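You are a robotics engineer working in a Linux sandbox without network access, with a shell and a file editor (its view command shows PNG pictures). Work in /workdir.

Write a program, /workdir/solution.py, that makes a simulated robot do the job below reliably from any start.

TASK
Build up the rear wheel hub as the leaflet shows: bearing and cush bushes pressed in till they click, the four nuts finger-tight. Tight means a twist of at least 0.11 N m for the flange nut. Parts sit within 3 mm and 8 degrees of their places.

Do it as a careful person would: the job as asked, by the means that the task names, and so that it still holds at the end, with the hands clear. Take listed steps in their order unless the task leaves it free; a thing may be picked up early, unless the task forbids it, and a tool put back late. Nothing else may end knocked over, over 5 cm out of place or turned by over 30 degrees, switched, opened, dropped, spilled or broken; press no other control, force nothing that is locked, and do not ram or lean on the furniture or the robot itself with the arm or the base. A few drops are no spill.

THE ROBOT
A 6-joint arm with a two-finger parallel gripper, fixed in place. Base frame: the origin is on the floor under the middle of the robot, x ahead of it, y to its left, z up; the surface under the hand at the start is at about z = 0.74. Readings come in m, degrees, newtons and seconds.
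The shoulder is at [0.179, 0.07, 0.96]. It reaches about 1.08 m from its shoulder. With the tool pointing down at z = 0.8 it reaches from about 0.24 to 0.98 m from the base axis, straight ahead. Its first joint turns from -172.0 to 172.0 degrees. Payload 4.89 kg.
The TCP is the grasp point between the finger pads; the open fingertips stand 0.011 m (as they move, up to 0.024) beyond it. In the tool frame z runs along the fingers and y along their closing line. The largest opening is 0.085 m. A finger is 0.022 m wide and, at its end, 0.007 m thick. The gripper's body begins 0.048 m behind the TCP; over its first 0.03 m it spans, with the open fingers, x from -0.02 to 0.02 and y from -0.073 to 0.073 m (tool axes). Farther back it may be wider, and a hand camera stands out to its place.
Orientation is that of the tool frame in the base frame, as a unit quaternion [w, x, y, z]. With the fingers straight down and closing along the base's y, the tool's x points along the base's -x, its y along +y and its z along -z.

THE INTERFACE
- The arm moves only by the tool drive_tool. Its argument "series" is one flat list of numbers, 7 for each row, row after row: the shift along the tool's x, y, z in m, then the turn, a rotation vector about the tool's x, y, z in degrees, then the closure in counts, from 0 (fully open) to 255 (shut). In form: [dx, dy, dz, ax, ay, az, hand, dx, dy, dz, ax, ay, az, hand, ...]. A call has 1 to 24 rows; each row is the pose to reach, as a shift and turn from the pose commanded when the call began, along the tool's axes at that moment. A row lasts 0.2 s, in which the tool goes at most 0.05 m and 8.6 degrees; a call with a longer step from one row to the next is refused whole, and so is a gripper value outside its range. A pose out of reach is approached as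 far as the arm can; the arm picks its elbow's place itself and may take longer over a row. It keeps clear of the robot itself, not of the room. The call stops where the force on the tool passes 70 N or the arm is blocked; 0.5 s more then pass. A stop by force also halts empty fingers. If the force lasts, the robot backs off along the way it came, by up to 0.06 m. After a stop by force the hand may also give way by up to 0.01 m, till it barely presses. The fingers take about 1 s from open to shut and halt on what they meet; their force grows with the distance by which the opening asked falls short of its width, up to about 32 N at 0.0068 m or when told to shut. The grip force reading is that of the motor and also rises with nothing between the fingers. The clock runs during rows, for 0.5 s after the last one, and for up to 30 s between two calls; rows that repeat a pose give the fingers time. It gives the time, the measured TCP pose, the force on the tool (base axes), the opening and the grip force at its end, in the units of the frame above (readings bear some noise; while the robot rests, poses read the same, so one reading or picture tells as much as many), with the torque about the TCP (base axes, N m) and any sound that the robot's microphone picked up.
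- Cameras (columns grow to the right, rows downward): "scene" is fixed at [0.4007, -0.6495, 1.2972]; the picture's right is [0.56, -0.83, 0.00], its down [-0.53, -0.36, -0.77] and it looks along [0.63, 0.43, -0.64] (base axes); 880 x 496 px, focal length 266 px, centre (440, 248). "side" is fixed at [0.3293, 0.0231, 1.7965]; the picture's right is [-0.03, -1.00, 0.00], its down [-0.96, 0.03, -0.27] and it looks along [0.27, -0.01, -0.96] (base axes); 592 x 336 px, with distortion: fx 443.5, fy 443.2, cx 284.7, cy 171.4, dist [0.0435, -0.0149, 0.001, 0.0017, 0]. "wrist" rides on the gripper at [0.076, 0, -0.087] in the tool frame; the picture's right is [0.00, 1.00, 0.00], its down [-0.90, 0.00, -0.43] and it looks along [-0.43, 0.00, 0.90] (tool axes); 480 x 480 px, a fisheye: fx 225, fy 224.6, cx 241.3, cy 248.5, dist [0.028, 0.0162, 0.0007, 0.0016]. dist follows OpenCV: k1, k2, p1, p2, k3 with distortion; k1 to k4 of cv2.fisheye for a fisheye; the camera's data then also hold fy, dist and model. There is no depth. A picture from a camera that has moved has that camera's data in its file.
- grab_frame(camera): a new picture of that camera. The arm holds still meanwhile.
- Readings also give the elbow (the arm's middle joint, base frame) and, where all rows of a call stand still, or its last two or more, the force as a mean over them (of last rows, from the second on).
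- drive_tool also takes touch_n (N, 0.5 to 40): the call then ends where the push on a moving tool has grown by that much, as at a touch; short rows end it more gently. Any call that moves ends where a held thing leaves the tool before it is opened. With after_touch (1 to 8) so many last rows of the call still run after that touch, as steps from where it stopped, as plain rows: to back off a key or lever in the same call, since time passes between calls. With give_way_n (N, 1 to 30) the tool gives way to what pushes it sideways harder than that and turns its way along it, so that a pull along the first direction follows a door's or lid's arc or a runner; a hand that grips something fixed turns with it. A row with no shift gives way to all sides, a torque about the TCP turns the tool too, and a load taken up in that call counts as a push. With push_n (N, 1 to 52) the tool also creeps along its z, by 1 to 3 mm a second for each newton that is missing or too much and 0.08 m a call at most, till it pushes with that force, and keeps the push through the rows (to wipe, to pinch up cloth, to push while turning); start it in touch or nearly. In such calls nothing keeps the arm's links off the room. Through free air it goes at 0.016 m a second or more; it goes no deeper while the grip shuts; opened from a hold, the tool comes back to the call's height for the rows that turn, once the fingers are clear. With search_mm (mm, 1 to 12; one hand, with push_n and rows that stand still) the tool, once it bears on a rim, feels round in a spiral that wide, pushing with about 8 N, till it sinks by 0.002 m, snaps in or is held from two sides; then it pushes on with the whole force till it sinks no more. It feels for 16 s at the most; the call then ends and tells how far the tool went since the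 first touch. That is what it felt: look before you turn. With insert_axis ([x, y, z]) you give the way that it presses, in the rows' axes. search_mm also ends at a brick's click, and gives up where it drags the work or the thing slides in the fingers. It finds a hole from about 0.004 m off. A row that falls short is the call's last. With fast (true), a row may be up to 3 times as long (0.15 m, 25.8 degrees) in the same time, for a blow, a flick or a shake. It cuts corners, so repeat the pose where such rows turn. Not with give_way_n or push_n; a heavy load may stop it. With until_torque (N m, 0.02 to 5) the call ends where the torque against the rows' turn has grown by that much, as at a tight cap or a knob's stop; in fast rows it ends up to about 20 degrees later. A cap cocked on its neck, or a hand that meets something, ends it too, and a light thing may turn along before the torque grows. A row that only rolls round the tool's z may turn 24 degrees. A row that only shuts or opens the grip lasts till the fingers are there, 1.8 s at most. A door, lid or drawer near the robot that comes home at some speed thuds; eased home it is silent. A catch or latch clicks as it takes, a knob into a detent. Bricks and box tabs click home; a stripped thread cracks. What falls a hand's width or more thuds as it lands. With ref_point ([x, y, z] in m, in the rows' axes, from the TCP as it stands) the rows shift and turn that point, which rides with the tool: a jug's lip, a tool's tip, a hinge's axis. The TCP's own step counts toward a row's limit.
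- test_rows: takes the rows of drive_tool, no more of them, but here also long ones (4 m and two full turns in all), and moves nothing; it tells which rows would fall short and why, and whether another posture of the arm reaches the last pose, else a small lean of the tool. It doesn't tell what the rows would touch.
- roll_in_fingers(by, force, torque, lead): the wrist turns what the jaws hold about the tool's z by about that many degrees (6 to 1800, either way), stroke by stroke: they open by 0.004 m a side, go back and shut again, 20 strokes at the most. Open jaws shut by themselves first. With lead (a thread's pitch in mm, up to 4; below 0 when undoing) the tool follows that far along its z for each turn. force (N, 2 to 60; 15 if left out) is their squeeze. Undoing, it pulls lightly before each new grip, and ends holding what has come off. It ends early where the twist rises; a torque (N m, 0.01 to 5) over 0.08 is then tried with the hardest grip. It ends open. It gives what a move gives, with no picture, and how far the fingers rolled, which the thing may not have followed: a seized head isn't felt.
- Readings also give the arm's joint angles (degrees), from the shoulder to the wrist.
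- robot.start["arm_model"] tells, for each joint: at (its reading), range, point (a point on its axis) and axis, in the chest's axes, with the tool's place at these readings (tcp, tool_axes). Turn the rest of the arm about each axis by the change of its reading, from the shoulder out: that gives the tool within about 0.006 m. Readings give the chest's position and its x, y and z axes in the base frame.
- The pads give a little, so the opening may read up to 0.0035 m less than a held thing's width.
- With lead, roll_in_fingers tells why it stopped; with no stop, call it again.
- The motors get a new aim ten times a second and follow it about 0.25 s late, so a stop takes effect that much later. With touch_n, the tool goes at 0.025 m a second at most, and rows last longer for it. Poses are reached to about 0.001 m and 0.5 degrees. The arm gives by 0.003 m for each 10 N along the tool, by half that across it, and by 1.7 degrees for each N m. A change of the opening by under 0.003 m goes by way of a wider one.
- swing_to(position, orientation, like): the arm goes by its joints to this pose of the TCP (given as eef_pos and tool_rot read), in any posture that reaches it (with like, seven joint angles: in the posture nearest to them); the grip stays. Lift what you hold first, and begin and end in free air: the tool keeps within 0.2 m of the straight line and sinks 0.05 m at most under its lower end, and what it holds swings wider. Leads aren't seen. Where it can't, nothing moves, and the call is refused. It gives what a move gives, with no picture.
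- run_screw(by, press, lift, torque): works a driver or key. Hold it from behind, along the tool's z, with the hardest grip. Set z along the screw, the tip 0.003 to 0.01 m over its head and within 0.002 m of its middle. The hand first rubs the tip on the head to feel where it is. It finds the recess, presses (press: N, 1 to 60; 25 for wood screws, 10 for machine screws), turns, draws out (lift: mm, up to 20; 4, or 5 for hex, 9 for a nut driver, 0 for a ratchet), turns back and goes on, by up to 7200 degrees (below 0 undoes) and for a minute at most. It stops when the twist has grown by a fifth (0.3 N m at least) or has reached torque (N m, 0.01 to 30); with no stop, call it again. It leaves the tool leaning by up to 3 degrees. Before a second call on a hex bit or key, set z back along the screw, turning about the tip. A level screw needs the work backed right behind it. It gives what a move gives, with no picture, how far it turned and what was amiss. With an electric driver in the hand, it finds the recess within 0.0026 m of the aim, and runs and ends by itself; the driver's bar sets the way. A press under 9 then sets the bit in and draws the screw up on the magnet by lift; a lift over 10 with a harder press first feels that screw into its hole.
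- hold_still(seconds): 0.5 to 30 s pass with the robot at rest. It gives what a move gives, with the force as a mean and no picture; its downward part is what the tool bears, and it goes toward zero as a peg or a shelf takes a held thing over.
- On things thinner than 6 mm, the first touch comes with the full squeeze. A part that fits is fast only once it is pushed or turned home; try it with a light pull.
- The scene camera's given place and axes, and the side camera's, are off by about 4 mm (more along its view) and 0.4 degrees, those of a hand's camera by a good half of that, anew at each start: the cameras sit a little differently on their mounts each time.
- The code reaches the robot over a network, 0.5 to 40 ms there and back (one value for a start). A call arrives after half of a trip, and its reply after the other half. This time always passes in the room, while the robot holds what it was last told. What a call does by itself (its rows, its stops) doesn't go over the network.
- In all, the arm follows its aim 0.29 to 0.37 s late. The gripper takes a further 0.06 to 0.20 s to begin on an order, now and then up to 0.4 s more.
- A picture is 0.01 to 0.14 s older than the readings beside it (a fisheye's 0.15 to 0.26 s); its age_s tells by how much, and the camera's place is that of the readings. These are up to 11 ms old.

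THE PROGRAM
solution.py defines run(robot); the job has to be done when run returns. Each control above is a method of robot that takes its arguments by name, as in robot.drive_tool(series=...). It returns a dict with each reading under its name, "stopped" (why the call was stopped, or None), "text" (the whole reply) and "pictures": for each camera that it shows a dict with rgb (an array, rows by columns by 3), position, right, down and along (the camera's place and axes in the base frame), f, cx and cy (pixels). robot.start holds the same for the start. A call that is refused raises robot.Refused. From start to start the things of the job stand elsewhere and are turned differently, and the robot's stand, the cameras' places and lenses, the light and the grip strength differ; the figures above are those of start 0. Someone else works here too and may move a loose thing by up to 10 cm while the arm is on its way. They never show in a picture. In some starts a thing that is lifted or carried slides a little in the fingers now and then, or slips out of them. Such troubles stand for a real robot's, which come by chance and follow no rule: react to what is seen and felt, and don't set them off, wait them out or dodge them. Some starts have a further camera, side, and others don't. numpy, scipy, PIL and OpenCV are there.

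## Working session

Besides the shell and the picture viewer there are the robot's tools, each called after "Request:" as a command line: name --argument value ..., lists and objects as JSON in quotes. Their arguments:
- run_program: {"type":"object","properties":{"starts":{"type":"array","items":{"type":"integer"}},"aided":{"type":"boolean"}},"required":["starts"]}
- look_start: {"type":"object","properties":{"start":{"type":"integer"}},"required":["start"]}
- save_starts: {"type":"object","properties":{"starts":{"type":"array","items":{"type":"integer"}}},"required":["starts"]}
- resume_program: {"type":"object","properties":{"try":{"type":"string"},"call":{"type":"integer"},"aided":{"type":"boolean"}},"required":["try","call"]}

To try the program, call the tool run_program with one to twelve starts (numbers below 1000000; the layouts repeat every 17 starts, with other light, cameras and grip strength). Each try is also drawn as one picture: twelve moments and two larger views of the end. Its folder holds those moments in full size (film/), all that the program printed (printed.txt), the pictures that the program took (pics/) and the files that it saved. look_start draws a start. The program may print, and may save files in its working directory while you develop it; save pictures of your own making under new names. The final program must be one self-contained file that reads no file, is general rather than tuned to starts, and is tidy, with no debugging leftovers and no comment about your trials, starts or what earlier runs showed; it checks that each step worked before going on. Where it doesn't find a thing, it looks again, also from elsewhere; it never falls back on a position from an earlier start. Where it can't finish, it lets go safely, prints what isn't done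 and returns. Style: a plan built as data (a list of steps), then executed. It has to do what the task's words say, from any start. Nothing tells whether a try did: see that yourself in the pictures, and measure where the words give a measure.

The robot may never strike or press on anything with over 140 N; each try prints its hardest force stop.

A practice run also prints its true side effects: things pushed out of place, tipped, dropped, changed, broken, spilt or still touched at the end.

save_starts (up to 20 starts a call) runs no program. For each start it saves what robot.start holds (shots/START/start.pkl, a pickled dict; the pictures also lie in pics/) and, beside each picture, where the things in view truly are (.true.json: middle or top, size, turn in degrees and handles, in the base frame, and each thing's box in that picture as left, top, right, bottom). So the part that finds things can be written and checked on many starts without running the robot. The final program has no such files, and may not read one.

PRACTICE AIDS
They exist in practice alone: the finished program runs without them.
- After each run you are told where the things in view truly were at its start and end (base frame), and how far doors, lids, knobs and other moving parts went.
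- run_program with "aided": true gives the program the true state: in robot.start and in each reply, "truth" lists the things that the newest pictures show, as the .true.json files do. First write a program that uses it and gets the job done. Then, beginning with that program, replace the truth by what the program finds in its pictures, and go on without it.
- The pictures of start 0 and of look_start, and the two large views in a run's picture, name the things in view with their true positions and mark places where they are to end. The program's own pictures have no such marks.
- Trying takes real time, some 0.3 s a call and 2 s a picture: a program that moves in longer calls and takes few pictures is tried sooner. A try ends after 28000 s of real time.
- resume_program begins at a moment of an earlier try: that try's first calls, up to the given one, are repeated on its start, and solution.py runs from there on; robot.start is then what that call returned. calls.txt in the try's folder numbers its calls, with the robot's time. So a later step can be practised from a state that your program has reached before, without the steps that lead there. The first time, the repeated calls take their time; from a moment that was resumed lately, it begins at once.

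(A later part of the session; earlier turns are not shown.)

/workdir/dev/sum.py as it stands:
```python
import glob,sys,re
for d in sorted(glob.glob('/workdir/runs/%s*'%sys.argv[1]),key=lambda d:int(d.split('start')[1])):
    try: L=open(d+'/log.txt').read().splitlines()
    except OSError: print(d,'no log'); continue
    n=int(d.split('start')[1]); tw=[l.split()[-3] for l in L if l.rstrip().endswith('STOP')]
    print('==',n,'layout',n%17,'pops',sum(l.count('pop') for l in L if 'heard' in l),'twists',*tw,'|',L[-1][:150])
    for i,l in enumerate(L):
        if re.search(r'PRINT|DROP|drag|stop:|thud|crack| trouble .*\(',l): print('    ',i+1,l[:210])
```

Request:
run_program --starts '[77,100,101,102,103,104,105,106,107,108,109,110]' --aided true

```text
start 77: the program ran to its end; ended at 1076 s after 569 calls; force stops 0; side effects: none; picture: runs/037_start77/film.png
truly, at the start (base frame, m): distance tube middle [0.479, -0.356, 0.762], turned -106.0 degrees; sprocket carrier middle [0.736, -0.247, 0.761], turned -93.0 degrees; bright drive sprocket middle [0.545, 0.137, 0.757], turned -93.0 degrees; axle collar middle [0.808, -0.155, 0.75], turned -175.0 degrees; wheel bearing middle [0.503, -0.014, 0.746], turned 63.0 degrees; cush bush middle [0.589, -0.486, 0.752], turned 138.0 degrees; cush bush middle [0.642, -0.24, 0.752], turned 47.0 degrees; cush bush middle [0.678, -0.394, 0.752], turned -19.0 degrees; cush bush middle [0.815, -0.396, 0.752], turned -71.0 degrees; flange nut middle [0.716, 0.055, 0.746], turned -89.0 degrees; flange nut middle [0.807, -0.065, 0.746], turned 110.0 degrees; flange nut middle [0.7, 0.137, 0.746], turned -87.0 degrees; flange nut middle [0.5, -0.207, 0.746], turned 51.0 degrees
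truly, at the end (base frame, m): distance tube middle [0.66, -0.07, 0.793], turned -2.0 degrees; sprocket carrier middle [0.66, -0.07, 0.833], turned -90.0 degrees; bright drive sprocket middle [0.66, -0.069, 0.841], turned -90.0 degrees; axle collar middle [0.66, -0.07, 0.852], turned -180.0 degrees; wheel bearing middle [0.66, -0.07, 0.822], turned 61.0 degrees; cush bush middle [0.66, -0.107, 0.818], turned 139.0 degrees; cush bush middle [0.697, -0.07, 0.818], turned 40.0 degrees; cush bush middle [0.66, -0.033, 0.818], turned -14.0 degrees; cush bush middle [0.623, -0.07, 0.818], turned -75.0 degrees; flange nut middle [0.691, -0.04, 0.85], turned -46.0 degrees; flange nut middle [0.63, -0.039, 0.85], turned 136.0 degrees; flange nut middle [0.691, -0.1, 0.85], turned -140.0 degrees; flange nut middle [0.63, -0.1, 0.85], turned 5.0 degrees; sprocket board middle [0.545, 0.137, 0.747], turned -93.0 degrees; hub leaflet middle [0.935, -0.083, 0.873], turned -90.0 degrees
flange nut 1: the hand cannot get at the flange nut
flange nut 1: the hand cannot get at the flange nut
flange nut 1: the flange nut has slid in the fingers

start 100: the program ran to its end; ended at 1497 s after 851 calls; force stops 0; side effects: none; picture: runs/037_start100/film.png
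truly, at the start (base frame, m): distance tube middle [0.491, -0.617, 0.762], turned -48.0 degrees; sprocket carrier middle [0.44, -0.765, 0.761], turned -39.0 degrees; bright drive sprocket middle [0.74, -0.382, 0.757], turned -135.0 degrees; axle collar middle [0.632, -0.637, 0.75], turned -174.0 degrees; wheel bearing middle [0.38, -0.379, 0.746], turned 77.0 degrees; cush bush middle [0.294, -0.594, 0.752], turned -156.0 degrees; cush bush middle [0.297, -0.707, 0.752], turned -172.0 degrees; cush bush middle [0.364, -0.491, 0.752], turned 39.0 degrees; cush bush middle [0.437, -0.59, 0.752], turned -168.0 degrees; flange nut middle [0.663, -0.593, 0.746], turned -130.0 degrees; flange nut middle [0.898, -0.323, 0.746], turned 93.0 degrees; flange nut middle [0.849, -0.483, 0.746], turned 144.0 degrees; flange nut middle [0.678, -0.484, 0.746], turned 136.0 degrees
truly, at the end (base frame, m): distance tube middle [0.559, -0.516, 0.793], turned 48.0 degrees; sprocket carrier middle [0.559, -0.516, 0.833], turned -45.0 degrees; bright drive sprocket middle [0.559, -0.516, 0.841], turned -135.0 degrees; axle collar middle [0.426, -0.383, 0.75], turned 138.0 degrees; wheel bearing middle [0.559, -0.516, 0.822], turned 83.0 degrees; cush bush middle [0.532, -0.49, 0.818], turned -163.0 degrees; cush bush middle [0.532, -0.542, 0.818], turned 123.0 degrees; cush bush middle [0.585, -0.542, 0.818], turned 42.0 degrees; cush bush middle [0.585, -0.49, 0.818], turned 164.0 degrees; flange nut middle [0.602, -0.517, 0.85], turned -35.0 degrees; flange nut middle [0.559, -0.559, 0.85], turned 149.0 degrees; flange nut middle [0.559, -0.473, 0.85], turned 149.0 degrees; flange nut middle [0.516, -0.516, 0.85], turned -153.0 degrees; sprocket board middle [0.74, -0.382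, 0.747], turned -135.0 degrees; hub leaflet middle [0.739, -0.727, 0.873], turned -135.0 degrees
cush bush 4: the fingers missed the cush bush
flange nut 1: the flange nut has slid in the fingers
flange nut 2: the flange nut has slid in the fingers
flange nut 2: the flange nut has slid in the fingers
flange nut 4: the arm was stopped: stopped in row 7: the held thing left the tool; the commanded pose is now the measured one
the flange nut has slipped out of the fingers
axle collar: the axle collar has slipped out of the fingers
axle collar: it does not go in
axle collar: it does not go in
axle collar: it does not go in
axle collar: it does not go in
axle collar: it does not go in
axle collar: it does not go in
axle collar: it does not go in
Stopped at axle collar: too many tries have failed. Not done: axle collar, bushes home at the end.

start 101: the program ran to its end; ended at 1130 s after 557 calls; force stops 0; side effects: none; picture: runs/037_start101/film.png
truly, at the start (base frame, m): distance tube middle [0.63, 0.297, 0.762], turned -113.0 degrees; sprocket carrier middle [0.799, 0.335, 0.761], turned 161.0 degrees; bright drive sprocket middle [0.249, 0.52, 0.757], turned -18.0 degrees; axle collar middle [0.559, 0.271, 0.75], turned 174.0 degrees; wheel bearing middle [0.578, 0.346, 0.746], turned 106.0 degrees; cush bush middle [0.664, 0.128, 0.752], turned -107.0 degrees; cush bush middle [0.661, 0.424, 0.752], turned -53.0 degrees; cush bush middle [0.476, 0.237, 0.752], turned -18.0 degrees; cush bush middle [0.662, 0.364, 0.752], turned 145.0 degrees; flange nut middle [0.353, 0.392, 0.746], turned 101.0 degrees; flange nut middle [0.483, 0.633, 0.746], turned -75.0 degrees; flange nut middle [0.63, 0.459, 0.746], turned 37.0 degrees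; flange nut middle [0.542, 0.541, 0.746], turned -132.0 degrees; sprocket board middle [0.249, 0.52, 0.747], turned -18.0 degrees; indicator bulb middle [-0.028, 0.714, 0.762], turned -45.0 degrees
truly, at the end (base frame, m): distance tube middle [0.481, 0.452, 0.793], turned -45.0 degrees; sprocket carrier middle [0.481, 0.453, 0.833], turned 135.0 degrees; bright drive sprocket middle [0.481, 0.453, 0.841], turned -46.0 degrees; axle collar middle [0.559, 0.271, 0.75], turned 174.0 degrees; wheel bearing middle [0.481, 0.453, 0.822], turned 66.0 degrees; cush bush middle [0.507, 0.426, 0.818], turned -110.0 degrees; cush bush middle [0.507, 0.479, 0.818], turned 62.0 degrees; cush bush middle [0.455, 0.479, 0.818], turned -20.0 degrees; cush bush middle [0.455, 0.426, 0.818], turned 138.0 degrees; flange nut middle [0.481, 0.496, 0.85], turned 60.0 degrees; flange nut middle [0.438, 0.453, 0.85], turned -119.0 degrees; flange nut middle [0.48, 0.41, 0.85], turned -1.0 degrees; flange nut middle [0.542, 0.541, 0.746], turned -132.0 degrees; sprocket board middle [0.249, 0.52, 0.747], turned -18.0 degrees; hub leaflet middle [0.632, 0.69, 0.873], turned -40.0 degrees
cush bush 1: the arm was stopped: stopped in row 10: the held thing left the tool; the commanded pose is now the measured one
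the cush bush has slipped out of the fingers
flange nut 4: no flange nut is to be seen
flange nut 4: the flange nut is not where it was seen
flange nut 4: the axle collar is not where it was seen
flange nut 4: the flange nut is not where it was seen
flange nut 4: no flange nut is to be seen
flange nut 4: the axle collar is not where it was seen
flange nut 4: the flange nut is not where it was seen
flange nut 4: the axle collar is not where it was seen
Stopped at flange nut 4: too many tries have failed. Not done: flange nut 4, bushes home under the nuts, axle collar, bushes home at the end.

start 102: the program ran to its end; ended at 889 s after 510 calls; force stops 0; side effects: none; picture: runs/037_start102/film.png
truly, at the start (base frame, m): distance tube middle [0.573, 0.119, 0.762], turned 179.0 degrees; sprocket carrier middle [0.508, -0.167, 0.761], turned 142.0 degrees; bright drive sprocket middle [0.653, 0.28, 0.757], turned -101.0 degrees; axle collar middle [0.8, 0.02, 0.75], turned -29.0 degrees; wheel bearing middle [0.532, -0.003, 0.746], turned 23.0 degrees; cush bush middle [0.632, -0.287, 0.752], turned 141.0 degrees; cush bush middle [0.639, -0.094, 0.752], turned -60.0 degrees; cush bush middle [0.538, -0.29, 0.752], turned 73.0 degrees; cush bush middle [0.687, -0.324, 0.752], turned 177.0 degrees; flange nut middle [0.796, 0.222, 0.746], turned 138.0 degrees; flange nut middle [0.824, 0.332, 0.746], turned 76.0 degrees; flange nut middle [0.854, 0.273, 0.746], turned -118.0 degrees; flange nut middle [0.719, -0.157, 0.746], turned -147.0 degrees; sprocket board middle [0.653, 0.28, 0.747], turned -101.0 degrees; hub leaflet middle [0.941, 0.03, 0.873], turned -90.0 degrees
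truly, at the end (base frame, m): distance tube middle [0.66, 0.03, 0.793], turned 70.0 degrees; sprocket carrier middle [0.66, 0.03, 0.833], turned 179.0 degrees; bright drive sprocket middle [0.66, 0.031, 0.841], turned -91.0 degrees; axle collar middle [0.66, 0.03, 0.852], turned -67.0 degrees; wheel bearing middle [0.66, 0.03, 0.822], turned 13.0 degrees; cush bush middle [0.66, 0.067, 0.818], turned 134.0 degrees; cush bush middle [0.697, 0.03, 0.818], turned -108.0 degrees; cush bush middle [0.623, 0.03, 0.818], turned 73.0 degrees; cush bush middle [0.66, -0.007, 0.818], turned -178.0 degrees; flange nut middle [0.63, 0.0, 0.85], turned 135.0 degrees; flange nut middle [0.69, -0.001, 0.85], turned 14.0 degrees; flange nut middle [0.63, 0.061, 0.85], turned 134.0 degrees; flange nut middle [0.691, 0.06, 0.85], turned 160.0 degrees; sprocket board middle [0.653, 0.28, 0.747], turned -101.0 degrees; hub leaflet middle [0.941, 0.03, 0.873], turned -90.0 degrees
distance tube: the distance tube has slid in the fingers
cush bush 3: the cush bush has slid in the fingers

start 103: the program ran to its end; ended at 1212 s after 651 calls; force stops 0; side effects: none; picture: runs/037_start103/film.png
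truly, at the start (base frame, m): distance tube middle [0.345, -0.835, 0.762], turned -142.0 degrees; sprocket carrier middle [0.39, -0.728, 0.761], turned -157.0 degrees; bright drive sprocket middle [0.546, -0.267, 0.757], turned -147.0 degrees; axle collar middle [0.593, -0.592, 0.75], turned 72.0 degrees; wheel bearing middle [0.626, -0.554, 0.746], turned -49.0 degrees; cush bush middle [0.232, -0.407, 0.752], turned -166.0 degrees; cush bush middle [0.261, -0.569, 0.752], turned -154.0 degrees; cush bush middle [0.347, -0.605, 0.752], turned 66.0 degrees; cush bush middle [0.336, -0.509, 0.752], turned -43.0 degrees; flange nut middle [0.778, -0.259, 0.746], turned -86.0 degrees; flange nut middle [0.608, -0.463, 0.746], turned -24.0 degrees; flange nut middle [0.366, -0.43, 0.746], turned -46.0 degrees; flange nut middle [0.658, -0.42, 0.746], turned -58.0 degrees
truly, at the end (base frame, m): distance tube middle [0.488, -0.516, 0.793], turned -54.0 degrees; sprocket carrier middle [0.488, -0.516, 0.833], turned -135.0 degrees; bright drive sprocket middle [0.488, -0.516, 0.841], turned -135.0 degrees; axle collar middle [0.488, -0.516, 0.852], turned 176.0 degrees; wheel bearing middle [0.488, -0.516, 0.822], turned -91.0 degrees; cush bush middle [0.514, -0.49, 0.818], turned -166.0 degrees; cush bush middle [0.462, -0.542, 0.818], turned -150.0 degrees; cush bush middle [0.462, -0.49, 0.818], turned 68.0 degrees; cush bush middle [0.514, -0.542, 0.818], turned -45.0 degrees; flange nut middle [0.488, -0.559, 0.85], turned -146.0 degrees; flange nut middle [0.445, -0.516, 0.85], turned 33.0 degrees; flange nut middle [0.531, -0.517, 0.85], turned -61.0 degrees; flange nut middle [0.488, -0.473, 0.85], turned -123.0 degrees; sprocket board middle [0.546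, -0.266, 0.747], turned -147.0 degrees; hub leaflet middle [0.666, -0.731, 0.873], turned -135.0 degrees
sprocket: the arm was stopped: stopped in row 2: the held thing left the tool; the commanded pose is now the measured one
the sprocket has slipped out of the fingers
sprocket: the arm was stopped: stopped in row 2: the held thing left the tool; the commanded pose is now the measured one
the sprocket has slipped out of the fingers
flange nut 4: it does not go in
axle collar: the arm was stopped: stopped in row 12: the held thing left the tool; the commanded pose is now the measured one
the axle collar has slipped out of the fingers
axle collar: the axle collar is not where it was seen
axle collar: the arm was stopped: stopped in row 16: the held thing left the tool; the commanded pose is now the measured one
the axle collar has slipped out of the fingers

start 104: the program ran to its end; ended at 579 s after 301 calls; force stops 0; side effects: none; picture: runs/037_start104/film.png
truly, at the start (base frame, m): distance tube middle [0.774, -0.214, 0.762], turned -150.0 degrees; sprocket carrier middle [0.885, -0.234, 0.761], turned -69.0 degrees; bright drive sprocket middle [0.708, 0.207, 0.757], turned -62.0 degrees; axle collar middle [0.749, -0.154, 0.75], turned 135.0 degrees; wheel bearing middle [0.94, -0.112, 0.746], turned 96.0 degrees; cush bush middle [0.644, -0.233, 0.752], turned -23.0 degrees; cush bush middle [0.951, -0.043, 0.752], turned -23.0 degrees; cush bush middle [0.658, 0.028, 0.752], turned 4.0 degrees; cush bush middle [0.808, -0.388, 0.752], turned 90.0 degrees; flange nut middle [0.908, 0.079, 0.746], turned -124.0 degrees; flange nut middle [0.868, 0.257, 0.746], turned 140.0 degrees; flange nut middle [0.904, 0.131, 0.746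], turned 63.0 degrees; flange nut middle [0.865, 0.203, 0.746], turned 39.0 degrees
truly, at the end (base frame, m): distance tube middle [0.81, -0.02, 0.793], turned -147.0 degrees; sprocket carrier middle [0.81, -0.021, 0.833], turned -90.0 degrees; bright drive sprocket middle [0.708, 0.207, 0.757], turned -62.0 degrees; axle collar middle [0.749, -0.154, 0.75], turned 135.0 degrees; wheel bearing middle [0.81, -0.02, 0.822], turned 102.0 degrees; cush bush middle [0.773, -0.02, 0.818], turned -22.0 degrees; cush bush middle [0.847, -0.02, 0.818], turned -30.0 degrees; cush bush middle [0.81, 0.017, 0.818], turned 4.0 degrees; cush bush middle [0.81, -0.057, 0.818], turned 149.0 degrees; flange nut middle [0.908, 0.079, 0.746], turned -124.0 degrees; flange nut middle [0.868, 0.257, 0.746], turned 140.0 degrees; flange nut middle [0.904, 0.131, 0.746], turned 63.0 degrees; flange nut middle [0.865, 0.203, 0.746], turned 39.0 degrees; sprocket board middle [0.708, 0.207, 0.747], turned -62.0 degrees; hub leaflet middle [1.091, -0.02, 0.873], turned -90.0 degrees
cush bush 4: the arm was stopped: stopped in row 12: the held thing left the tool; the commanded pose is now the measured one
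the cush bush has slipped out of the fingers
sprocket carrier: the arm was stopped: stopped in row 12: the held thing left the tool; the commanded pose is now the measured one
the sprocket carrier has slipped out of the fingers
sprocket carrier: no sprocket carrier is to be seen
sprocket carrier: no sprocket carrier is to be seen
sprocket carrier: no sprocket carrier is to be seen
sprocket carrier: no sprocket carrier is to be seen
sprocket carrier: no sprocket carrier is to be seen
sprocket carrier: no sprocket carrier is to be seen
sprocket carrier: no sprocket carrier is to be seen
Stopped at sprocket carrier: too many tries have failed. Not done: sprocket carrier, sprocket, flange nut 1, flange nut 2, flange nut 3, flange nut 4, bushes home under the nuts, axle collar, bushes home at the end.

start 105: the program ran to its end; ended at 1002 s after 545 calls; force stops 0; side effects: none; picture: runs/037_start105/film.png
truly, at the start (base frame, m): distance tube middle [0.437, -0.33, 0.762], turned 15.0 degrees; sprocket carrier middle [0.427, -0.629, 0.761], turned -111.0 degrees; bright drive sprocket middle [0.661, -0.298, 0.757], turned -136.0 degrees; axle collar middle [0.284, -0.554, 0.75], turned -64.0 degrees; wheel bearing middle [0.391, -0.418, 0.746], turned -87.0 degrees; cush bush middle [0.387, -0.311, 0.752], turned -8.0 degrees; cush bush middle [0.308, -0.728, 0.752], turned 7.0 degrees; cush bush middle [0.59, -0.565, 0.752], turned -142.0 degrees; cush bush middle [0.22, -0.433, 0.752], turned 138.0 degrees; flange nut middle [0.889, -0.432, 0.746], turned 147.0 degrees; flange nut middle [0.921, -0.308, 0.746], turned 25.0 degrees; flange nut middle [0.66, -0.486, 0.746], turned -21.0 degrees; flange nut middle [0.543, -0.341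, 0.746], turned 56.0 degrees; sprocket board middle [0.661, -0.298, 0.747], turned -136.0 degrees
truly, at the end (base frame, m): distance tube middle [0.523, -0.481, 0.793], turned 109.0 degrees; sprocket carrier middle [0.523, -0.48, 0.833], turned -135.0 degrees; bright drive sprocket middle [0.524, -0.48, 0.841], turned -135.0 degrees; axle collar middle [0.524, -0.481, 0.852], turned -66.0 degrees; wheel bearing middle [0.523, -0.481, 0.822], turned -91.0 degrees; cush bush middle [0.549, -0.455, 0.818], turned -14.0 degrees; cush bush middle [0.497, -0.507, 0.818], turned 10.0 degrees; cush bush middle [0.549, -0.507, 0.818], turned -159.0 degrees; cush bush middle [0.497, -0.455, 0.818], turned 135.0 degrees; flange nut middle [0.524, -0.437, 0.85], turned 149.0 degrees; flange nut middle [0.523, -0.523, 0.85], turned 90.0 degrees; flange nut middle [0.566, -0.481, 0.85], turned -29.0 degrees; flange nut middle [0.48, -0.48, 0.85], turned 153.0 degrees; sprocket board middle [0.661, -0.298, 0.747], turned -136.0 degrees; hub leaflet middle [0.738, -0.668, 0.873], turned -137.0 degrees
flange nut 3: the arm was stopped: stopped in row 11: the held thing left the tool; the commanded pose is now the measured one
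the flange nut has slipped out of the fingers
flange nut 3: the arm was stopped: stopped in row 11: the held thing left the tool; the commanded pose is now the measured one
the flange nut has slipped out of the fingers

start 106: the program ran to its end; ended at 996 s after 540 calls; force stops 0; side effects: none; picture: runs/037_start106/film.png
truly, at the start (base frame, m): distance tube middle [0.28, -0.616, 0.762], turned -9.0 degrees; sprocket carrier middle [0.238, -0.731, 0.761], turned -110.0 degrees; bright drive sprocket middle [0.545, -0.441, 0.757], turned -127.0 degrees; axle collar middle [0.029, -0.604, 0.75], turned -44.0 degrees; wheel bearing middle [0.126, -0.824, 0.746], turned -142.0 degrees; cush bush middle [0.338, -0.684, 0.752], turned -79.0 degrees; cush bush middle [0.29, -0.847, 0.752], turned -152.0 degrees; cush bush middle [0.487, -0.703, 0.752], turned 100.0 degrees; cush bush middle [0.163, -0.632, 0.752], turned -5.0 degrees; flange nut middle [0.801, -0.502, 0.746], turned 8.0 degrees; flange nut middle [0.72, -0.395, 0.746], turned -142.0 degrees; flange nut middle [0.295, -0.535, 0.746], turned -178.0 degrees; flange nut middle [0.427, -0.726, 0.746], turned -58.0 degrees
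truly, at the end (base frame, m): distance tube middle [0.417, -0.587, 0.793], turned 74.0 degrees; sprocket carrier middle [0.417, -0.587, 0.833], turned -136.0 degrees; bright drive sprocket middle [0.418, -0.586, 0.841], turned -136.0 degrees; axle collar middle [0.417, -0.587, 0.852], turned -46.0 degrees; wheel bearing middle [0.417, -0.587, 0.822], turned -143.0 degrees; cush bush middle [0.443, -0.561, 0.818], turned -17.0 degrees; cush bush middle [0.391, -0.613, 0.818], turned -152.0 degrees; cush bush middle [0.443, -0.613, 0.818], turned 96.0 degrees; cush bush middle [0.391, -0.561, 0.818], turned 1.0 degrees; flange nut middle [0.418, -0.544, 0.85], turned -150.0 degrees; flange nut middle [0.417, -0.63, 0.85], turned 150.0 degrees; flange nut middle [0.46, -0.588, 0.85], turned -131.0 degrees; flange nut middle [0.374, -0.586, 0.85], turned -83.0 degrees; sprocket board middle [0.545, -0.441, 0.747], turned -127.0 degrees; hub leaflet middle [0.648, -0.732, 0.873], turned -133.0 degrees
distance tube: the distance tube has slid in the fingers
flange nut 3: the fingers missed the flange nut

start 107: the program ran to its end; ended at 1220 s after 626 calls; force stops 0; side effects: none; picture: runs/037_start107/film.png
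truly, at the start (base frame, m): distance tube middle [0.523, -0.625, 0.762], turned -41.0 degrees; sprocket carrier middle [0.363, -0.562, 0.761], turned -38.0 degrees; bright drive sprocket middle [0.723, -0.327, 0.757], turned -132.0 degrees; axle collar middle [0.189, -0.639, 0.75], turned -82.0 degrees; wheel bearing middle [0.376, -0.708, 0.746], turned 55.0 degrees; cush bush middle [0.41, -0.379, 0.752], turned -94.0 degrees; cush bush middle [0.581, -0.283, 0.752], turned 121.0 degrees; cush bush middle [0.324, -0.295, 0.752], turned 110.0 degrees; cush bush middle [0.284, -0.637, 0.752], turned -81.0 degrees; flange nut middle [0.698, -0.492, 0.746], turned 126.0 degrees; flange nut middle [0.461, -0.315, 0.746], turned 37.0 degrees; flange nut middle [0.453, -0.504, 0.746], turned 46.0 degrees; flange nut middle [0.449, -0.417, 0.746], turned -40.0 degrees; red-ringed bright gear middle [0.117, -0.746, 0.748], turned -135.0 degrees; yellow-ringed dark gear middle [0.06, -0.803, 0.748], turned -135.0 degrees; blue-ringed dark gear middle [0.18, -0.81, 0.748], turned -135.0 degrees
truly, at the end (base frame, m): distance tube middle [0.559, -0.445, 0.793], turned 42.0 degrees; sprocket carrier middle [0.559, -0.446, 0.833], turned -45.0 degrees; bright drive sprocket middle [0.559, -0.446, 0.841], turned -135.0 degrees; axle collar middle [0.559, -0.445, 0.852], turned -82.0 degrees; wheel bearing middle [0.559, -0.445, 0.822], turned 54.0 degrees; cush bush middle [0.585, -0.472, 0.818], turned -91.0 degrees; cush bush middle [0.532, -0.419, 0.818], turned 122.0 degrees; cush bush middle [0.585, -0.419, 0.818], turned 107.0 degrees; cush bush middle [0.532, -0.472, 0.818], turned -130.0 degrees; flange nut middle [0.559, -0.403, 0.85], turned -153.0 degrees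; flange nut middle [0.602, -0.446, 0.85], turned 33.0 degrees; flange nut middle [0.559, -0.489, 0.85], turned -31.0 degrees; flange nut middle [0.516, -0.445, 0.85], turned -52.0 degrees; sprocket board middle [0.723, -0.327, 0.747], turned -132.0 degrees; hub leaflet middle [0.768, -0.641, 0.873], turned -135.0 degrees
flange nut 1: the fingers missed the flange nut
flange nut 2: the arm was stopped: it fell short
flange nut 2: the arm was stopped: it fell short
flange nut 2: the arm was stopped: it fell short
flange nut 2: the arm was stopped: it fell short

start 108: the program ran to its end; ended at 1421 s after 713 calls; force stops 0; side effects: none; picture: runs/037_start108/film.png
truly, at the start (base frame, m): distance tube middle [0.43, -0.427, 0.762], turned 36.0 degrees; sprocket carrier middle [0.362, -0.779, 0.761], turned -141.0 degrees; bright drive sprocket middle [0.544, -0.345, 0.757], turned -140.0 degrees; axle collar middle [0.566, -0.61, 0.75], turned -116.0 degrees; wheel bearing middle [0.231, -0.597, 0.746], turned 56.0 degrees; cush bush middle [0.465, -0.741, 0.752], turned -173.0 degrees; cush bush middle [0.099, -0.557, 0.752], turned -157.0 degrees; cush bush middle [0.247, -0.43, 0.752], turned 98.0 degrees; cush bush middle [0.337, -0.633, 0.752], turned 172.0 degrees; flange nut middle [0.741, -0.361, 0.746], turned -142.0 degrees; flange nut middle [0.58, -0.482, 0.746], turned -129.0 degrees; flange nut middle [0.555, -0.654, 0.746], turned 48.0 degrees; flange nut middle [0.341, -0.408, 0.746], turned 137.0 degrees; indicator bulb middle [0.714, -0.042, 0.762], turned -135.0 degrees; stop lamp bulb middle [0.753, -0.004, 0.765], turned -135.0 degrees; bulb holder middle [0.753, -0.004, 0.748], turned -135.0 degrees
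truly, at the end (base frame, m): distance tube middle [0.453, -0.552, 0.793], turned 120.0 degrees; sprocket carrier middle [0.453, -0.551, 0.833], turned -135.0 degrees; bright drive sprocket middle [0.452, -0.551, 0.841], turned -136.0 degrees; axle collar middle [0.319, -0.413, 0.75], turned -139.0 degrees; wheel bearing middle [0.453, -0.552, 0.822], turned 60.0 degrees; cush bush middle [0.479, -0.525, 0.818], turned 164.0 degrees; cush bush middle [0.426, -0.578, 0.818], turned -163.0 degrees; cush bush middle [0.479, -0.578, 0.818], turned 100.0 degrees; cush bush middle [0.426, -0.525, 0.818], turned 150.0 degrees; flange nut middle [0.453, -0.594, 0.85], turned 151.0 degrees; flange nut middle [0.453, -0.508, 0.85], turned -89.0 degrees; flange nut middle [0.496, -0.552, 0.85], turned 30.0 degrees; flange nut middle [0.41, -0.551, 0.85], turned 93.0 degrees; sprocket board middle [0.544, -0.345, 0.747], turned -140.0 degrees; hub leaflet middle [0.719, -0.676, 0.873], turned -134.0 degrees
sprocket carrier: the arm was stopped: stopped in row 5: the held thing left the tool; the commanded pose is now the measured one
the sprocket carrier has slipped out of the fingers
flange nut 1: the arm was stopped: stopped in row 9: the held thing left the tool; the commanded pose is now the measured one
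the flange nut has slipped out of the fingers
axle collar: the axle collar has slipped out of the fingers
axle collar: the fingers missed the axle collar
axle collar: the arm was stopped: stopped in row 7: the held thing left the tool; the commanded pose is now the measured one
the axle collar has slipped out of the fingers
axle collar: it does not go in
axle collar: the fingers missed the axle collar
axle collar: the arm was stopped: it fell short
axle collar: the arm was stopped: it fell short
axle collar: the fingers missed the axle collar
Stopped at axle collar: too many tries have failed. Not done: axle collar, bushes home at the end.

start 109: the program ran to its end; ended at 1022 s after 561 calls; force stops 0; side effects: none; picture: runs/037_start109/film.png
truly, at the start (base frame, m): distance tube middle [0.365, -0.484, 0.762], turned 122.0 degrees; sprocket carrier middle [0.368, -0.754, 0.761], turned -144.0 degrees; bright drive sprocket middle [0.562, -0.356, 0.757], turned -126.0 degrees; axle collar middle [0.518, -0.666, 0.75], turned -165.0 degrees; wheel bearing middle [0.564, -0.59, 0.746], turned -36.0 degrees; cush bush middle [0.409, -0.414, 0.752], turned -28.0 degrees; cush bush middle [0.249, -0.842, 0.752], turned -161.0 degrees; cush bush middle [0.241, -0.777, 0.752], turned -122.0 degrees; cush bush middle [0.195, -0.85, 0.752], turned -114.0 degrees; flange nut middle [0.791, -0.347, 0.746], turned 40.0 degrees; flange nut middle [0.683, -0.51, 0.746], turned 46.0 degrees; flange nut middle [0.691, -0.28, 0.746], turned -52.0 degrees; flange nut middle [0.724, -0.335, 0.746], turned 14.0 degrees; sprocket board middle [0.562, -0.356, 0.747], turned -126.0 degrees
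truly, at the end (base frame, m): distance tube middle [0.453, -0.552, 0.793], turned -94.0 degrees; sprocket carrier middle [0.452, -0.552, 0.833], turned -135.0 degrees; bright drive sprocket middle [0.453, -0.552, 0.841], turned -136.0 degrees; axle collar middle [0.452, -0.551, 0.852], turned 74.0 degrees; wheel bearing middle [0.453, -0.552, 0.822], turned -39.0 degrees; cush bush middle [0.479, -0.578, 0.818], turned -29.0 degrees; cush bush middle [0.426, -0.525, 0.818], turned -159.0 degrees; cush bush middle [0.479, -0.525, 0.818], turned -121.0 degrees; cush bush middle [0.426, -0.578, 0.818], turned -105.0 degrees; flange nut middle [0.452, -0.595, 0.85], turned -30.0 degrees; flange nut middle [0.495, -0.552, 0.85], turned 28.0 degrees; flange nut middle [0.453, -0.509, 0.85], turned -13.0 degrees; flange nut middle [0.409, -0.552, 0.85], turned -85.0 degrees; sprocket board middle [0.562, -0.356, 0.747], turned -126.0 degrees; hub leaflet middle [0.707, -0.7, 0.873], turned -137.0 degrees
sprocket: the sprocket has slid in the fingers
the arm was stopped: stopped in row 7: the held thing left the tool; the commanded pose is now the measured one
the sprocket has slipped out of the fingers
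sprocket: the arm was stopped: stopped in row 10: the held thing left the tool; the commanded pose is now the measured one
the sprocket has slipped out of the fingers

start 110: the program ran to its end; ended at 938 s after 506 calls; force stops 0; side effects: none; picture: runs/037_start110/film.png
truly, at the start (base frame, m): distance tube middle [0.574, -0.674, 0.762], turned 161.0 degrees; sprocket carrier middle [0.428, -0.77, 0.761], turned -134.0 degrees; bright drive sprocket middle [0.638, -0.397, 0.757], turned -128.0 degrees; axle collar middle [0.408, -0.597, 0.75], turned -29.0 degrees; wheel bearing middle [0.395, -0.661, 0.746], turned 54.0 degrees; cush bush middle [0.23, -0.67, 0.752], turned -70.0 degrees; cush bush middle [0.296, -0.66, 0.752], turned -142.0 degrees; cush bush middle [0.302, -0.801, 0.752], turned 12.0 degrees; cush bush middle [0.313, -0.542, 0.752], turned -14.0 degrees; flange nut middle [0.757, -0.481, 0.746], turned 103.0 degrees; flange nut middle [0.495, -0.657, 0.746], turned -175.0 degrees; flange nut middle [0.663, -0.588, 0.746], turned 31.0 degrees; flange nut middle [0.771, -0.321, 0.746], turned -32.0 degrees; indicator bulb middle [0.785, -0.042, 0.762], turned -135.0 degrees; stop lamp bulb middle [0.824, -0.004, 0.765], turned -135.0 degrees; bulb holder middle [0.824, -0.004, 0.748], turned -135.0 degrees
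truly, at the end (base frame, m): distance tube middle [0.523, -0.552, 0.793], turned 155.0 degrees; sprocket carrier middle [0.524, -0.552, 0.833], turned -135.0 degrees; bright drive sprocket middle [0.523, -0.552, 0.841], turned -135.0 degrees; axle collar middle [0.523, -0.552, 0.852], turned -82.0 degrees; wheel bearing middle [0.523, -0.552, 0.822], turned 61.0 degrees; cush bush middle [0.497, -0.525, 0.818], turned -70.0 degrees; cush bush middle [0.549, -0.525, 0.818], turned -137.0 degrees; cush bush middle [0.497, -0.578, 0.818], turned 13.0 degrees; cush bush middle [0.549, -0.578, 0.818], turned -10.0 degrees; flange nut middle [0.524, -0.509, 0.85], turned 31.0 degrees; flange nut middle [0.481, -0.552, 0.85], turned -90.0 degrees; flange nut middle [0.567, -0.552, 0.85], turned 32.0 degrees; flange nut middle [0.524, -0.595, 0.85], turned -90.0 degrees; sprocket board middle [0.638, -0.397, 0.747], turned -128.0 degrees; hub leaflet middle [0.703, -0.753, 0.873], turned -131.0 degrees
```

```bash
cd /workdir; python3 dev/sum.py 037
```

```text
== 77 layout 9 pops 2 twists 0.22 0.25 0.23 0.2 |  1076 #568 end clicks 5 []
     80 PRINT flange nut 1: the hand cannot get at the flange nut
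     85 PRINT flange nut 1: the hand cannot get at the flange nut
     93 PRINT flange nut 1: the flange nut has slid in the fingers
== 100 layout 15 pops 8 twists 0.32 0.33 0.24 0.21 |  1497 #850 end clicks 5 [('llar', [0.426, -0.383, 0.75], 90)]
     46 PRINT cush bush 4: the fingers missed the cush bush
     79 PRINT flange nut 1: the flange nut has slid in the fingers
     117 PRINT flange nut 2: the flange nut has slid in the fingers
     123 PRINT flange nut 2: the flange nut has slid in the fingers
     199       DROP flange nut offsets [95.0, 325.4] height 189.8
     200       stop: stopped in row 7: the held thing left the tool; the commanded pose is now the measured one at 881.5 [856.2, -353.4, 929.8]
     201 PRINT flange nut 4: the arm was stopped: stopped in row 7: the held thing left the tool; the commanded pose is now the measured one
     203 PRINT the flange nut has slipped out of the fingers
     245 PRINT axle collar: the axle collar has slipped out of the fingers
     246  1118 #596 trouble clicks 5 [('llar', [0.629, -0.66, 0.75], 90)]
     270 PRINT axle collar: it does not go in
     271  1230 #651 trouble clicks 5 [('llar', [0.562, -0.517, 0.872], 90)]
     290 PRINT axle collar: it does not go in
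     291  1272 #683 trouble clicks 5 [('llar', [0.561, -0.519, 0.871], 90)]
     310 PRINT axle collar: it does not go in
     311  1314 #715 trouble clicks 5 [('llar', [0.562, -0.517, 0.871], 90)]
     330 PRINT axle collar: it does not go in
     331  1356 #747 trouble clicks 5 [('llar', [0.56, -0.517, 0.871], 90)]
     350 PRINT axle collar: it does not go in
     351  1398 #779 trouble clicks 5 [('llar', [0.561, -0.518, 0.87], 90)]
     370 PRINT axle collar: it does not go in
     371  1441 #811 trouble clicks 5 [('llar', [0.562, -0.518, 0.871], 90)]
     390 PRINT axle collar: it does not go in
     391  1484 #843 trouble clicks 5 [('llar', [0.56, -0.517, 0.871], 90)]
     392 PRINT Stopped at axle collar: too many tries have failed. Not done: axle collar, bushes home at the end.
== 101 layout 16 pops 6 twists 0.23 0.25 0.23 |  1130 #556 end clicks 5 [('llar', [0.559, 0.271, 0.75], 0), (' nut', [0.542, 0.541, 0.746], 0)]
     23       heard thud at 162.2
     24       DROP cush bush offsets [62.4, -59.9] height 190.8
     25       stop: stopped in row 10: the held thing left the tool; the commanded pose is now the measured on at 162.2 [567.5, 454.3, 930.7]
     26 PRINT cush bush 1: the arm was stopped: stopped in row 10: the held thing left the tool; the commanded pose is now the measured one
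     28 PRINT the cush bush has slipped out of the fingers
     186 PRINT flange nut 4: no flange nut is to be seen
     191 PRINT flange nut 4: the flange nut is not where it was seen
     196 PRINT flange nut 4: the axle collar is not where it was seen
     201 PRINT flange nut 4: the flange nut is not where it was seen
     205 PRINT flange nut 4: no flange nut is to be seen
     210 PRINT flange nut 4: the axle collar is not where it was seen
     215 PRINT flange nut 4: the flange nut is not where it was seen
     220 PRINT flange nut 4: the axle collar is not where it was seen
     222 PRINT Stopped at flange nut 4: too many tries have failed. Not done: flange nut 4, bushes home under the nuts, axle collar, bushes home at the end.
== 102 layout 0 pops 0 twists 0.21 0.21 0.23 0.27 |   889 #509 end clicks 5 []
     8 PRINT distance tube: the distance tube has slid in the fingers
     47 PRINT cush bush 3: the cush bush has slid in the fingers
== 103 layout 1 pops 11 twists 0.21 0.2 0.23 0.21 |  1212 #650 end clicks 5 []
     72       DROP sprocket offsets [-124.5, 263.4] height 64.4
     73       stop: stopped in row 2: the held thing left the tool; the commanded pose is now the measured one at 303.1 [586.2, -242.0, 804.4]
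     74 PRINT sprocket: the arm was stopped: stopped in row 2: the held thing left the tool; the commanded pose is now the measured one
     76 PRINT the sprocket has slipped out of the fingers
     82       DROP sprocket offsets [-125.2, 263.7] height 64.2
     83       stop: stopped in row 2: the held thing left the tool; the commanded pose is now the measured one at 353.0 [585.9, -241.3, 804.2]
     84 PRINT sprocket: the arm was stopped: stopped in row 2: the held thing left the tool; the commanded pose is now the measured one
     86 PRINT the sprocket has slipped out of the fingers
     203 PRINT flange nut 4: it does not go in
     248       heard thud at 1032.6
     249       DROP axle collar offsets [-1.7, 2.0] height 191.5
     250       stop: stopped in row 12: the held thing left the tool; the commanded pose is now the measured on at 1032.6 [488.1, -513.6, 931.5]
     251 PRINT axle collar: the arm was stopped: stopped in row 12: the held thing left the tool; the commanded pose is now the measured one
     252  1033 #573 trouble clicks 5 [('llar', [0.412, -0.587, 0.75], 90)]
     253 PRINT the axle collar has slipped out of the fingers
     257 PRINT axle collar: the axle collar is not where it was seen
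     258  1080 #591 trouble clicks 5 [('llar', [0.412, -0.587, 0.75], 90)]
     263       heard thud at 1141.0
     264       DROP axle collar offsets [-17.9, -164.5] height 190.6
     265       stop: stopped in row 16: the held thing left the tool; the commanded pose is now the measured on at 1141.0 [358.9, -619.8, 930.6]
     266 PRINT axle collar: the arm was stopped: stopped in row 16: the held thing left the tool; the commanded pose is now the measured one
     268 PRINT the axle collar has slipped out of the fingers
== 104 layout 2 pops 0 twists |   579 #300 end clicks 5 [('cket', [0.708, 0.207, 0.757], 0), ('llar', [0.749, -0.154, 0.75], 0), (' nut', [0.908, 0.079, 0.746], 0), (' nut', [0.868, 
     48       heard thud at 241.3
     49       DROP cush bush offsets [-0.3, -142.5] height 189.8
     50       stop: stopped in row 12: the held thing left the tool; the commanded pose is now the measured on at 241.3 [809.4, -162.7, 929.8]
     51 PRINT cush bush 4: the arm was stopped: stopped in row 12: the held thing left the tool; the commanded pose is now the measured one
     53 PRINT the cush bush has slipped out of the fingers
     67       DROP sprocket carrier offsets [1.2, 1.4] height 183.5
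     68       stop: stopped in row 12: the held thing left the tool; the commanded pose is now the measured on at 323.9 [811.1, -18.8, 923.5]
     69 PRINT sprocket carrier: the arm was stopped: stopped in row 12: the held thing left the tool; the commanded pose is now the measured one
     71 PRINT the sprocket carrier has slipped out of the fingers
     74 PRINT sprocket carrier: no sprocket carrier is to be seen
     78 PRINT sprocket carrier: no sprocket carrier is to be seen
     82 PRINT sprocket carrier: no sprocket carrier is to be seen
     86 PRINT sprocket carrier: no sprocket carrier is to be seen
     90 PRINT sprocket carrier: no sprocket carrier is to be seen
     94 PRINT sprocket carrier: no sprocket carrier is to be seen
     98 PRINT sprocket carrier: no sprocket carrier is to be seen
     100 PRINT Stopped at sprocket carrier: too many tries have failed. Not done: sprocket carrier, sprocket, flange nut 1, flange nut 2, flange nut 3, flange nut 4, bushes home under the nuts, axle collar, bushes home 
== 105 layout 3 pops 1 twists 0.24 0.2 0.23 0.21 |  1002 #544 end clicks 5 []
     128       heard thud at 587.9
     129       DROP flange nut offsets [-31.1, 29.5] height 191.2
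     130       stop: stopped in row 11: the held thing left the tool; the commanded pose is now the measured on at 587.9 [522.3, -437.5, 931.1]
     131 PRINT flange nut 3: the arm was stopped: stopped in row 11: the held thing left the tool; the commanded pose is now the measured one
     133 PRINT the flange nut has slipped out of the fingers
     139       heard thud at 637.7
     140       DROP flange nut offsets [-127.0, 12.8] height 190.2
     141       stop: stopped in row 11: the held thing left the tool; the commanded pose is now the measured on at 637.7 [442.7, -381.5, 930.1]
     142 PRINT flange nut 3: the arm was stopped: stopped in row 11: the held thing left the tool; the commanded pose is now the measured one
     144 PRINT the flange nut has slipped out of the fingers
== 106 layout 4 pops 9 twists 0.2 0.19 0.22 0.22 |   996 #539 end clicks 5 []
     8 PRINT distance tube: the distance tube has slid in the fingers
     137 PRINT flange nut 3: the fingers missed the flange nut
== 107 layout 5 pops 10 twists 0.22 0.21 0.27 0.23 |  1220 #625 end clicks 5 []
     68 PRINT flange nut 1: the fingers missed the flange nut
     107 PRINT flange nut 2: the arm was stopped: it fell short
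     112 PRINT flange nut 2: the arm was stopped: it fell short
     117 PRINT flange nut 2: the arm was stopped: it fell short
     122 PRINT flange nut 2: the arm was stopped: it fell short
== 108 layout 6 pops 1 twists 0.21 0.23 0.19 0.23 |  1421 #712 end clicks 5 [('llar', [0.319, -0.413, 0.75], 90)]
     54       heard thud at 261.4
     55       DROP sprocket carrier offsets [96.5, -225.1] height 183.9
     56       stop: stopped in row 5: the held thing left the tool; the commanded pose is now the measured one at 261.4 [362.3, -778.6, 924.0]
     57 PRINT sprocket carrier: the arm was stopped: stopped in row 5: the held thing left the tool; the commanded pose is now the measured one
     58   261 #163 trouble clicks 5 [('rier', [0.425, -0.75, 0.764], 4)]
     59 PRINT the sprocket carrier has slipped out of the fingers
     81       heard thud at 388.8
     82       DROP flange nut offsets [41.0, -104.3] height 189.4
     83       stop: stopped in row 9: the held thing left the tool; the commanded pose is now the measured one at 388.8 [408.3, -653.9, 929.5]
     84 PRINT flange nut 1: the arm was stopped: stopped in row 9: the held thing left the tool; the commanded pose is now the measured one
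     86 PRINT the flange nut has slipped out of the fingers
     213 PRINT axle collar: the axle collar has slipped out of the fingers
     214  1017 #543 trouble clicks 5 [('llar', [0.337, -0.396, 0.75], 90)]
     218 PRINT axle collar: the fingers missed the axle collar
     219  1079 #566 trouble clicks 5 [('llar', [0.339, -0.399, 0.75], 90)]
     225       DROP axle collar offsets [-154.1, 22.7] height 188.9
     226       stop: stopped in row 7: the held thing left the tool; the commanded pose is now the measured one at 1143.3 [359.8, -426.2, 929.0]
     227 PRINT axle collar: the arm was stopped: stopped in row 7: the held thing left the tool; the commanded pose is now the measured one
     228  1143 #590 trouble clicks 5 [('llar', [0.334, -0.405, 0.75], 90)]
     229 PRINT the axle collar has slipped out of the fingers
     250 PRINT axle collar: it does not go in
     251  1234 #634 trouble clicks 5 [('llar', [0.452, -0.55, 0.871], 90)]
     253 PRINT axle collar: the fingers missed the axle collar
     254  1252 #647 trouble clicks 5 [('llar', [0.321, -0.411, 0.75], 90)]
     258 PRINT axle collar: the arm was stopped: it fell short
     259  1300 #665 trouble clicks 5 [('llar', [0.321, -0.411, 0.75], 90)]
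     263 PRINT axle collar: the arm was stopped: it fell short
     264  1353 #684 trouble clicks 5 [('llar', [0.321, -0.411, 0.75], 90)]
     268 PRINT axle collar: the fingers missed the axle collar
     269  1417 #710 trouble clicks 5 [('llar', [0.319, -0.413, 0.75], 90)]
     270 PRINT Stopped at axle collar: too many tries have failed. Not done: axle collar, bushes home at the end.
== 109 layout 7 pops 10 twists 0.21 0.23 0.2 0.21 |  1022 #560 end clicks 5 []
     62 PRINT sprocket: the sprocket has slid in the fingers
     64       DROP sprocket offsets [-140.9, 49.1] height 196.5
     65       stop: stopped in row 7: the held thing left the tool; the commanded pose is now the measured one at 300.1 [387.5, -417.4, 936.3]
     66 PRINT the arm was stopped: stopped in row 7: the held thing left the tool; the commanded pose is now the measured one
     67 PRINT the sprocket has slipped out of the fingers
     74       DROP sprocket offsets [-45.1, 45.8] height 191.5
     75       stop: stopped in row 10: the held thing left the tool; the commanded pose is now the measured on at 356.0 [452.9, -487.5, 931.3]
     76 PRINT sprocket: the arm was stopped: stopped in row 10: the held thing left the tool; the commanded pose is now the measured one
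     77   356 #211 trouble clicks 4 [('cket', [0.353, -0.466, 0.775], 26)]
     78 PRINT the sprocket has slipped out of the fingers
== 110 layout 8 pops 4 twists 0.22 0.26 0.19 0.2 |   938 #505 end clicks 5 []
```

```bash
cd /workdir; f() { grep -v "centre \[\|spun\|twist\|sprocket 0" runs/037_start$1/log.txt | cut -c1-200; }; echo 101; f 101 | grep "survey\|inspect.*\(nut\|collar\)\|PRINT"; echo 107; f 107 | sed -n '/flange nut 2: the arm/,$p' | head -24; f 107 | grep -B4 -m1 "fell short"; echo 77; f 77 | grep -B3 -A6 "cannot get" | head -30; cat dev/shots.py
```

```text
101
   80 #55 survey hub [0.481  0.4528 0.8279] 44.82 rier cket bush  nut bush llar ring ring ring tube bush llar  nut bush  nut  nut
PRINT cush bush 1: the arm was stopped: stopped in row 10: the held thing left the tool; the commanded pose is now the measured one
PRINT the cush bush has slipped out of the fingers
  186 #117 survey hub [0.481  0.4528 0.8279] 44.82 rier cket bush  nut bush llar ring ring bush bush  nut  nut  nut
  407 #246 inspect flange nut -> axle collar 1.0 yaw/tilt 73 -22 0 at [0.5422 0.5403] turn 0.0 0 | true flange nut [0.2, -0.7] -132.0 0
  411 #248 inspect flange nut -> flange nut 1.0 yaw/tilt 68 0 0 at [0.3532 0.3922] turn 0.0 0 | true flange nut [0.2, 0.2] 101.0 0
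  539 #311 inspect flange nut -> flange nut 1.0 yaw/tilt 48 0 0 at [0.6306 0.4594] turn 0.0 0 | true flange nut [0.6, 0.4] 37.0 0
  664 #373 inspect flange nut -> flange nut 1.0 yaw/tilt 81 0 0 at [0.4829 0.6328] turn 0.0 0 | true flange nut [-0.1, -0.2] -75.0 0
  787 #433 inspect axle collar -> axle collar 1.0 yaw/tilt 86 0 0 at [0.559  0.2712] turn 0.0 0 | true axle collar [0.0, 0.2] 174.0 0
PRINT flange nut 4: no flange nut is to be seen
  810 #448 survey hub [0.481  0.4528 0.8279] 44.82 llar ring ring  nut llar
  833 #450 inspect flange nut -> cush bush 0.47 yaw/tilt -47 0 0 at [0.8482 0.1963] turn 0.0 0 | true axle collar [289.2, -74.7] 174.0 0
PRINT flange nut 4: the flange nut is not where it was seen
  856 #465 survey hub [0.481  0.4528 0.8279] 44.82 llar ring ring llar llar
  877 #467 inspect axle collar -> cush bush 0.5 yaw/tilt 49 0 0 at [0.85  0.193] turn 0.0 0 | true axle collar [291.0, -78.0] 174.0 0
PRINT flange nut 4: the axle collar is not where it was seen
  901 #482 survey hub [0.481  0.4528 0.8279] 44.82 llar ring ring  nut llar
  927 #485 inspect flange nut -> axle collar 0.46 yaw/tilt 136 0 0 at [0.8514 0.1896] turn 0.0 0 | true axle collar [292.4, -81.4] 174.0 0
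PRINT flange nut 4: the flange nut is not where it was seen
  951 #500 survey hub [0.481  0.4528 0.8279] 44.82 llar ring ring llar
PRINT flange nut 4: no flange nut is to be seen
  991 #515 survey hub [0.481  0.4528 0.8279] 44.82 llar ring ring llar llar_ llar
 1026 #518 inspect axle collar -> axle collar 0.24 yaw/tilt 114 6 -21 at [0.903  0.1424] turn 0.0 0 | true axle collar [344.0, -128.6] 174.0 0
PRINT flange nut 4: the axle collar is not where it was seen
 1050 #533 survey hub [0.481  0.4528 0.8279] 44.82 llar ring ring  nut llar
 1072 #535 inspect flange nut -> cush bush 0.37 yaw/tilt -159 0 0 at [0.8555 0.1982] turn 0.0 0 | true axle collar [296.5, -72.8] 174.0 0
PRINT flange nut 4: the flange nut is not where it was seen
 1099 #551 survey hub [0.481  0.4528 0.8279] 44.82 llar ring ring llar llar
 1123 #553 inspect axle collar -> cush bush 0.45 yaw/tilt -103 0 0 at [0.8517 0.1968] turn 0.0 0 | true axle collar [292.7, -74.2] 174.0 0
PRINT flange nut 4: the axle collar is not where it was seen
PRINT Stopped at flange nut 4: too many tries have failed. Not done: flange nut 4, bushes home under the nuts, axle collar, bushes home at the end.
107
PRINT flange nut 2: the arm was stopped: it fell short
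  519 #295 trouble clicks 4 []
  546 #311 survey hub [ 0.5592 -0.4453  0.828 ] -44.96 llar  nut  nut ring ring  nut
  565 #313 inspect flange nut -> flange nut 0.88 yaw/tilt -223 -55 0 at [ 0.4495 -0.4172] turn 0.0 0 | true flange nut [0.5, -0.2] -40.0 0
PRINT flange nut 2: the arm was stopped: it fell short
  569 #314 trouble clicks 4 []
  596 #330 survey hub [ 0.5592 -0.4453  0.828 ] -44.96 llar  nut  nut ring ring  nut llar  nut
  618 #332 inspect flange nut -> flange nut 0.85 yaw/tilt -222 -55 1 at [ 0.4495 -0.417 ] turn 0.0 0 | true flange nut [0.5, 0.0] -40.0 0
PRINT flange nut 2: the arm was stopped: it fell short
  622 #333 trouble clicks 4 []
  649 #349 survey hub [ 0.5592 -0.4453  0.828 ] -44.96 llar  nut  nut ring ring llar  nut  nut
  671 #351 inspect flange nut -> flange nut 0.96 yaw/tilt -223 -55 0 at [ 0.4496 -0.4168] turn 0.0 0 | true flange nut [0.6, 0.2] -40.0 0
PRINT flange nut 2: the arm was stopped: it fell short
  675 #352 trouble clicks 4 []
  701 #368 survey hub [ 0.5592 -0.4453  0.828 ] -44.96 llar  nut  nut ring ring  nut
  726 #370 inspect flange nut -> flange nut 0.81 yaw/tilt -223 -55 0 at [ 0.449  -0.4166] turn 0.0 0 | true flange nut [-0.0, 0.4] -40.0 0
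  743 #376 took flange nut opening 0.0149 foot [7.8, 0.0, 23.8] 45.0 off [0.2, -0.4, 0.3] yaw/tilt -38.86 45
  757 #383 inspect flange nut -> flange nut 1.0 yaw/tilt -40 0 0 at [ 0.4266 -0.3109] turn 0.0 0 | true flange nut [0.6, 0.1] -37.0 0
  763 #388 bore -0.0003 true [0.7, -0.2, -0.0] tilt 0
  763 #388 took flange nut opening 0.0149 foot [0.5, 0.0, 23.9] 0.0 off [0.4, -0.7, 0.2] yaw/tilt -40.08 0
  767 #391 slide -0.0002 true [1.1, 0.1, -0.3] tilt 0
  767 #391 inhand opening 0.0149 true-thought [1.1, 0.1, -0.3] turn -0.0 tilt 0
  771 #393 lowered flange nut 2 reached 24.5 off [-0.5, -0.0] F [0.3, -1.1, -0.2]
  772 #394 lowered flange nut 2 reached 23.6 off [-0.2, -0.1] F [-0.4, 0.2, -0.7]
      heard pop, snap at 427.1
      heard pop at 494.9
      heard snap at 495.8
  513 #293 inspect flange nut -> flange nut 0.96 yaw/tilt -223 -38 0 at [ 0.4495 -0.4169] turn 0.0 0 | true flange nut [0.5, 0.1] -40.0 0
PRINT flange nut 2: the arm was stopped: it fell short
77
  324 #203 top 4 N excess -0.1 clicks 4
      heard snap at 330.4
  332 #207 top 4 N excess 0.0 clicks 5
PRINT flange nut 1: the hand cannot get at the flange nut
  332 #207 trouble clicks 5 []
  360 #222 survey hub [ 0.6605 -0.07    0.8281] -0.0696  nut ring ring  nut  nut llar  nut  nut llar
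  381 #225 inspect axle collar -> axle collar 1.0 yaw/tilt 33 0 0 at [ 0.809  -0.1549] turn 0.0 0 | true axle collar [1.0, 0.1] -175.0 0
PRINT flange nut 1: the hand cannot get at the flange nut
  381 #225 trouble clicks 5 []
  411 #240 survey hub [ 0.6605 -0.07    0.8281] -0.0696  nut ring ring  nut  nut  nut llar
  430 #242 inspect flange nut -> flange nut 1.0 yaw/tilt -72 0 0 at [0.7168 0.0547] turn 0.0 0 | true flange nut [0.8, -0.3] -89.0 0
  436 #247 bore 0.0 true [0.2, -0.1, 0.1] tilt 0
  436 #247 took flange nut opening 0.0132 foot [-0.2, -0.0, 23.5] 0.0 off [0.3, 0.2, -0.2] yaw/tilt -71.63 0
  441 #250 slide -0.0019 true [-0.2, -0.3, -1.1] tilt 0
import pickle, glob, cv2, numpy as np, math
def shots(pattern, tag=None):
    out=[]
    for f in sorted(glob.glob(f'/workdir/runs/{pattern}/shots.pkl')):
        with open(f,'rb') as h:
            while True:
                try: s=pickle.load(h)
                except EOFError: break
                s['run']=f.split('/')[-2]
                if tag is None or s['tag']==tag: out.append(s)
    return out
def sview(L,s): return L.View(s['pic'],L.Pose(s['place'],s['yaw'],s['tilt'],s.get('cant',0)),s['opening'],s['mount'])
def crop(v,p,half=50,zoom=3,text='',draw=()):
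    c=v.project(p); M=np.array([[zoom,0,zoom*(half-c[0])],[0,zoom,zoom*(half-c[1])]],float)
    im=cv2.warpAffine(v.image.clip(0,255).astype(np.uint8),M,(int(2*half*zoom),)*2,flags=cv2.INTER_CUBIC)
    for pts in draw:
        q=(v.project(pts)-c+half)*zoom
        cv2.polylines(im,[cv2.convexHull((q*8).astype(np.int32))],True,(255,0,255),1,cv2.LINE_AA,3)
    cv2.putText(im,text,(3,12),0,0.4,(255,255,0),1)
    return im
def sheet(ims,cols,f='/workdir/v/a.png'):
    ims=list(ims)
    while len(ims)%cols: ims.append(ims[0]*0)
    cv2.imwrite(f,np.vstack([np.hstack(ims[i:i+cols]) for i in range(0,len(ims),cols)])[:,:,::-1])
```

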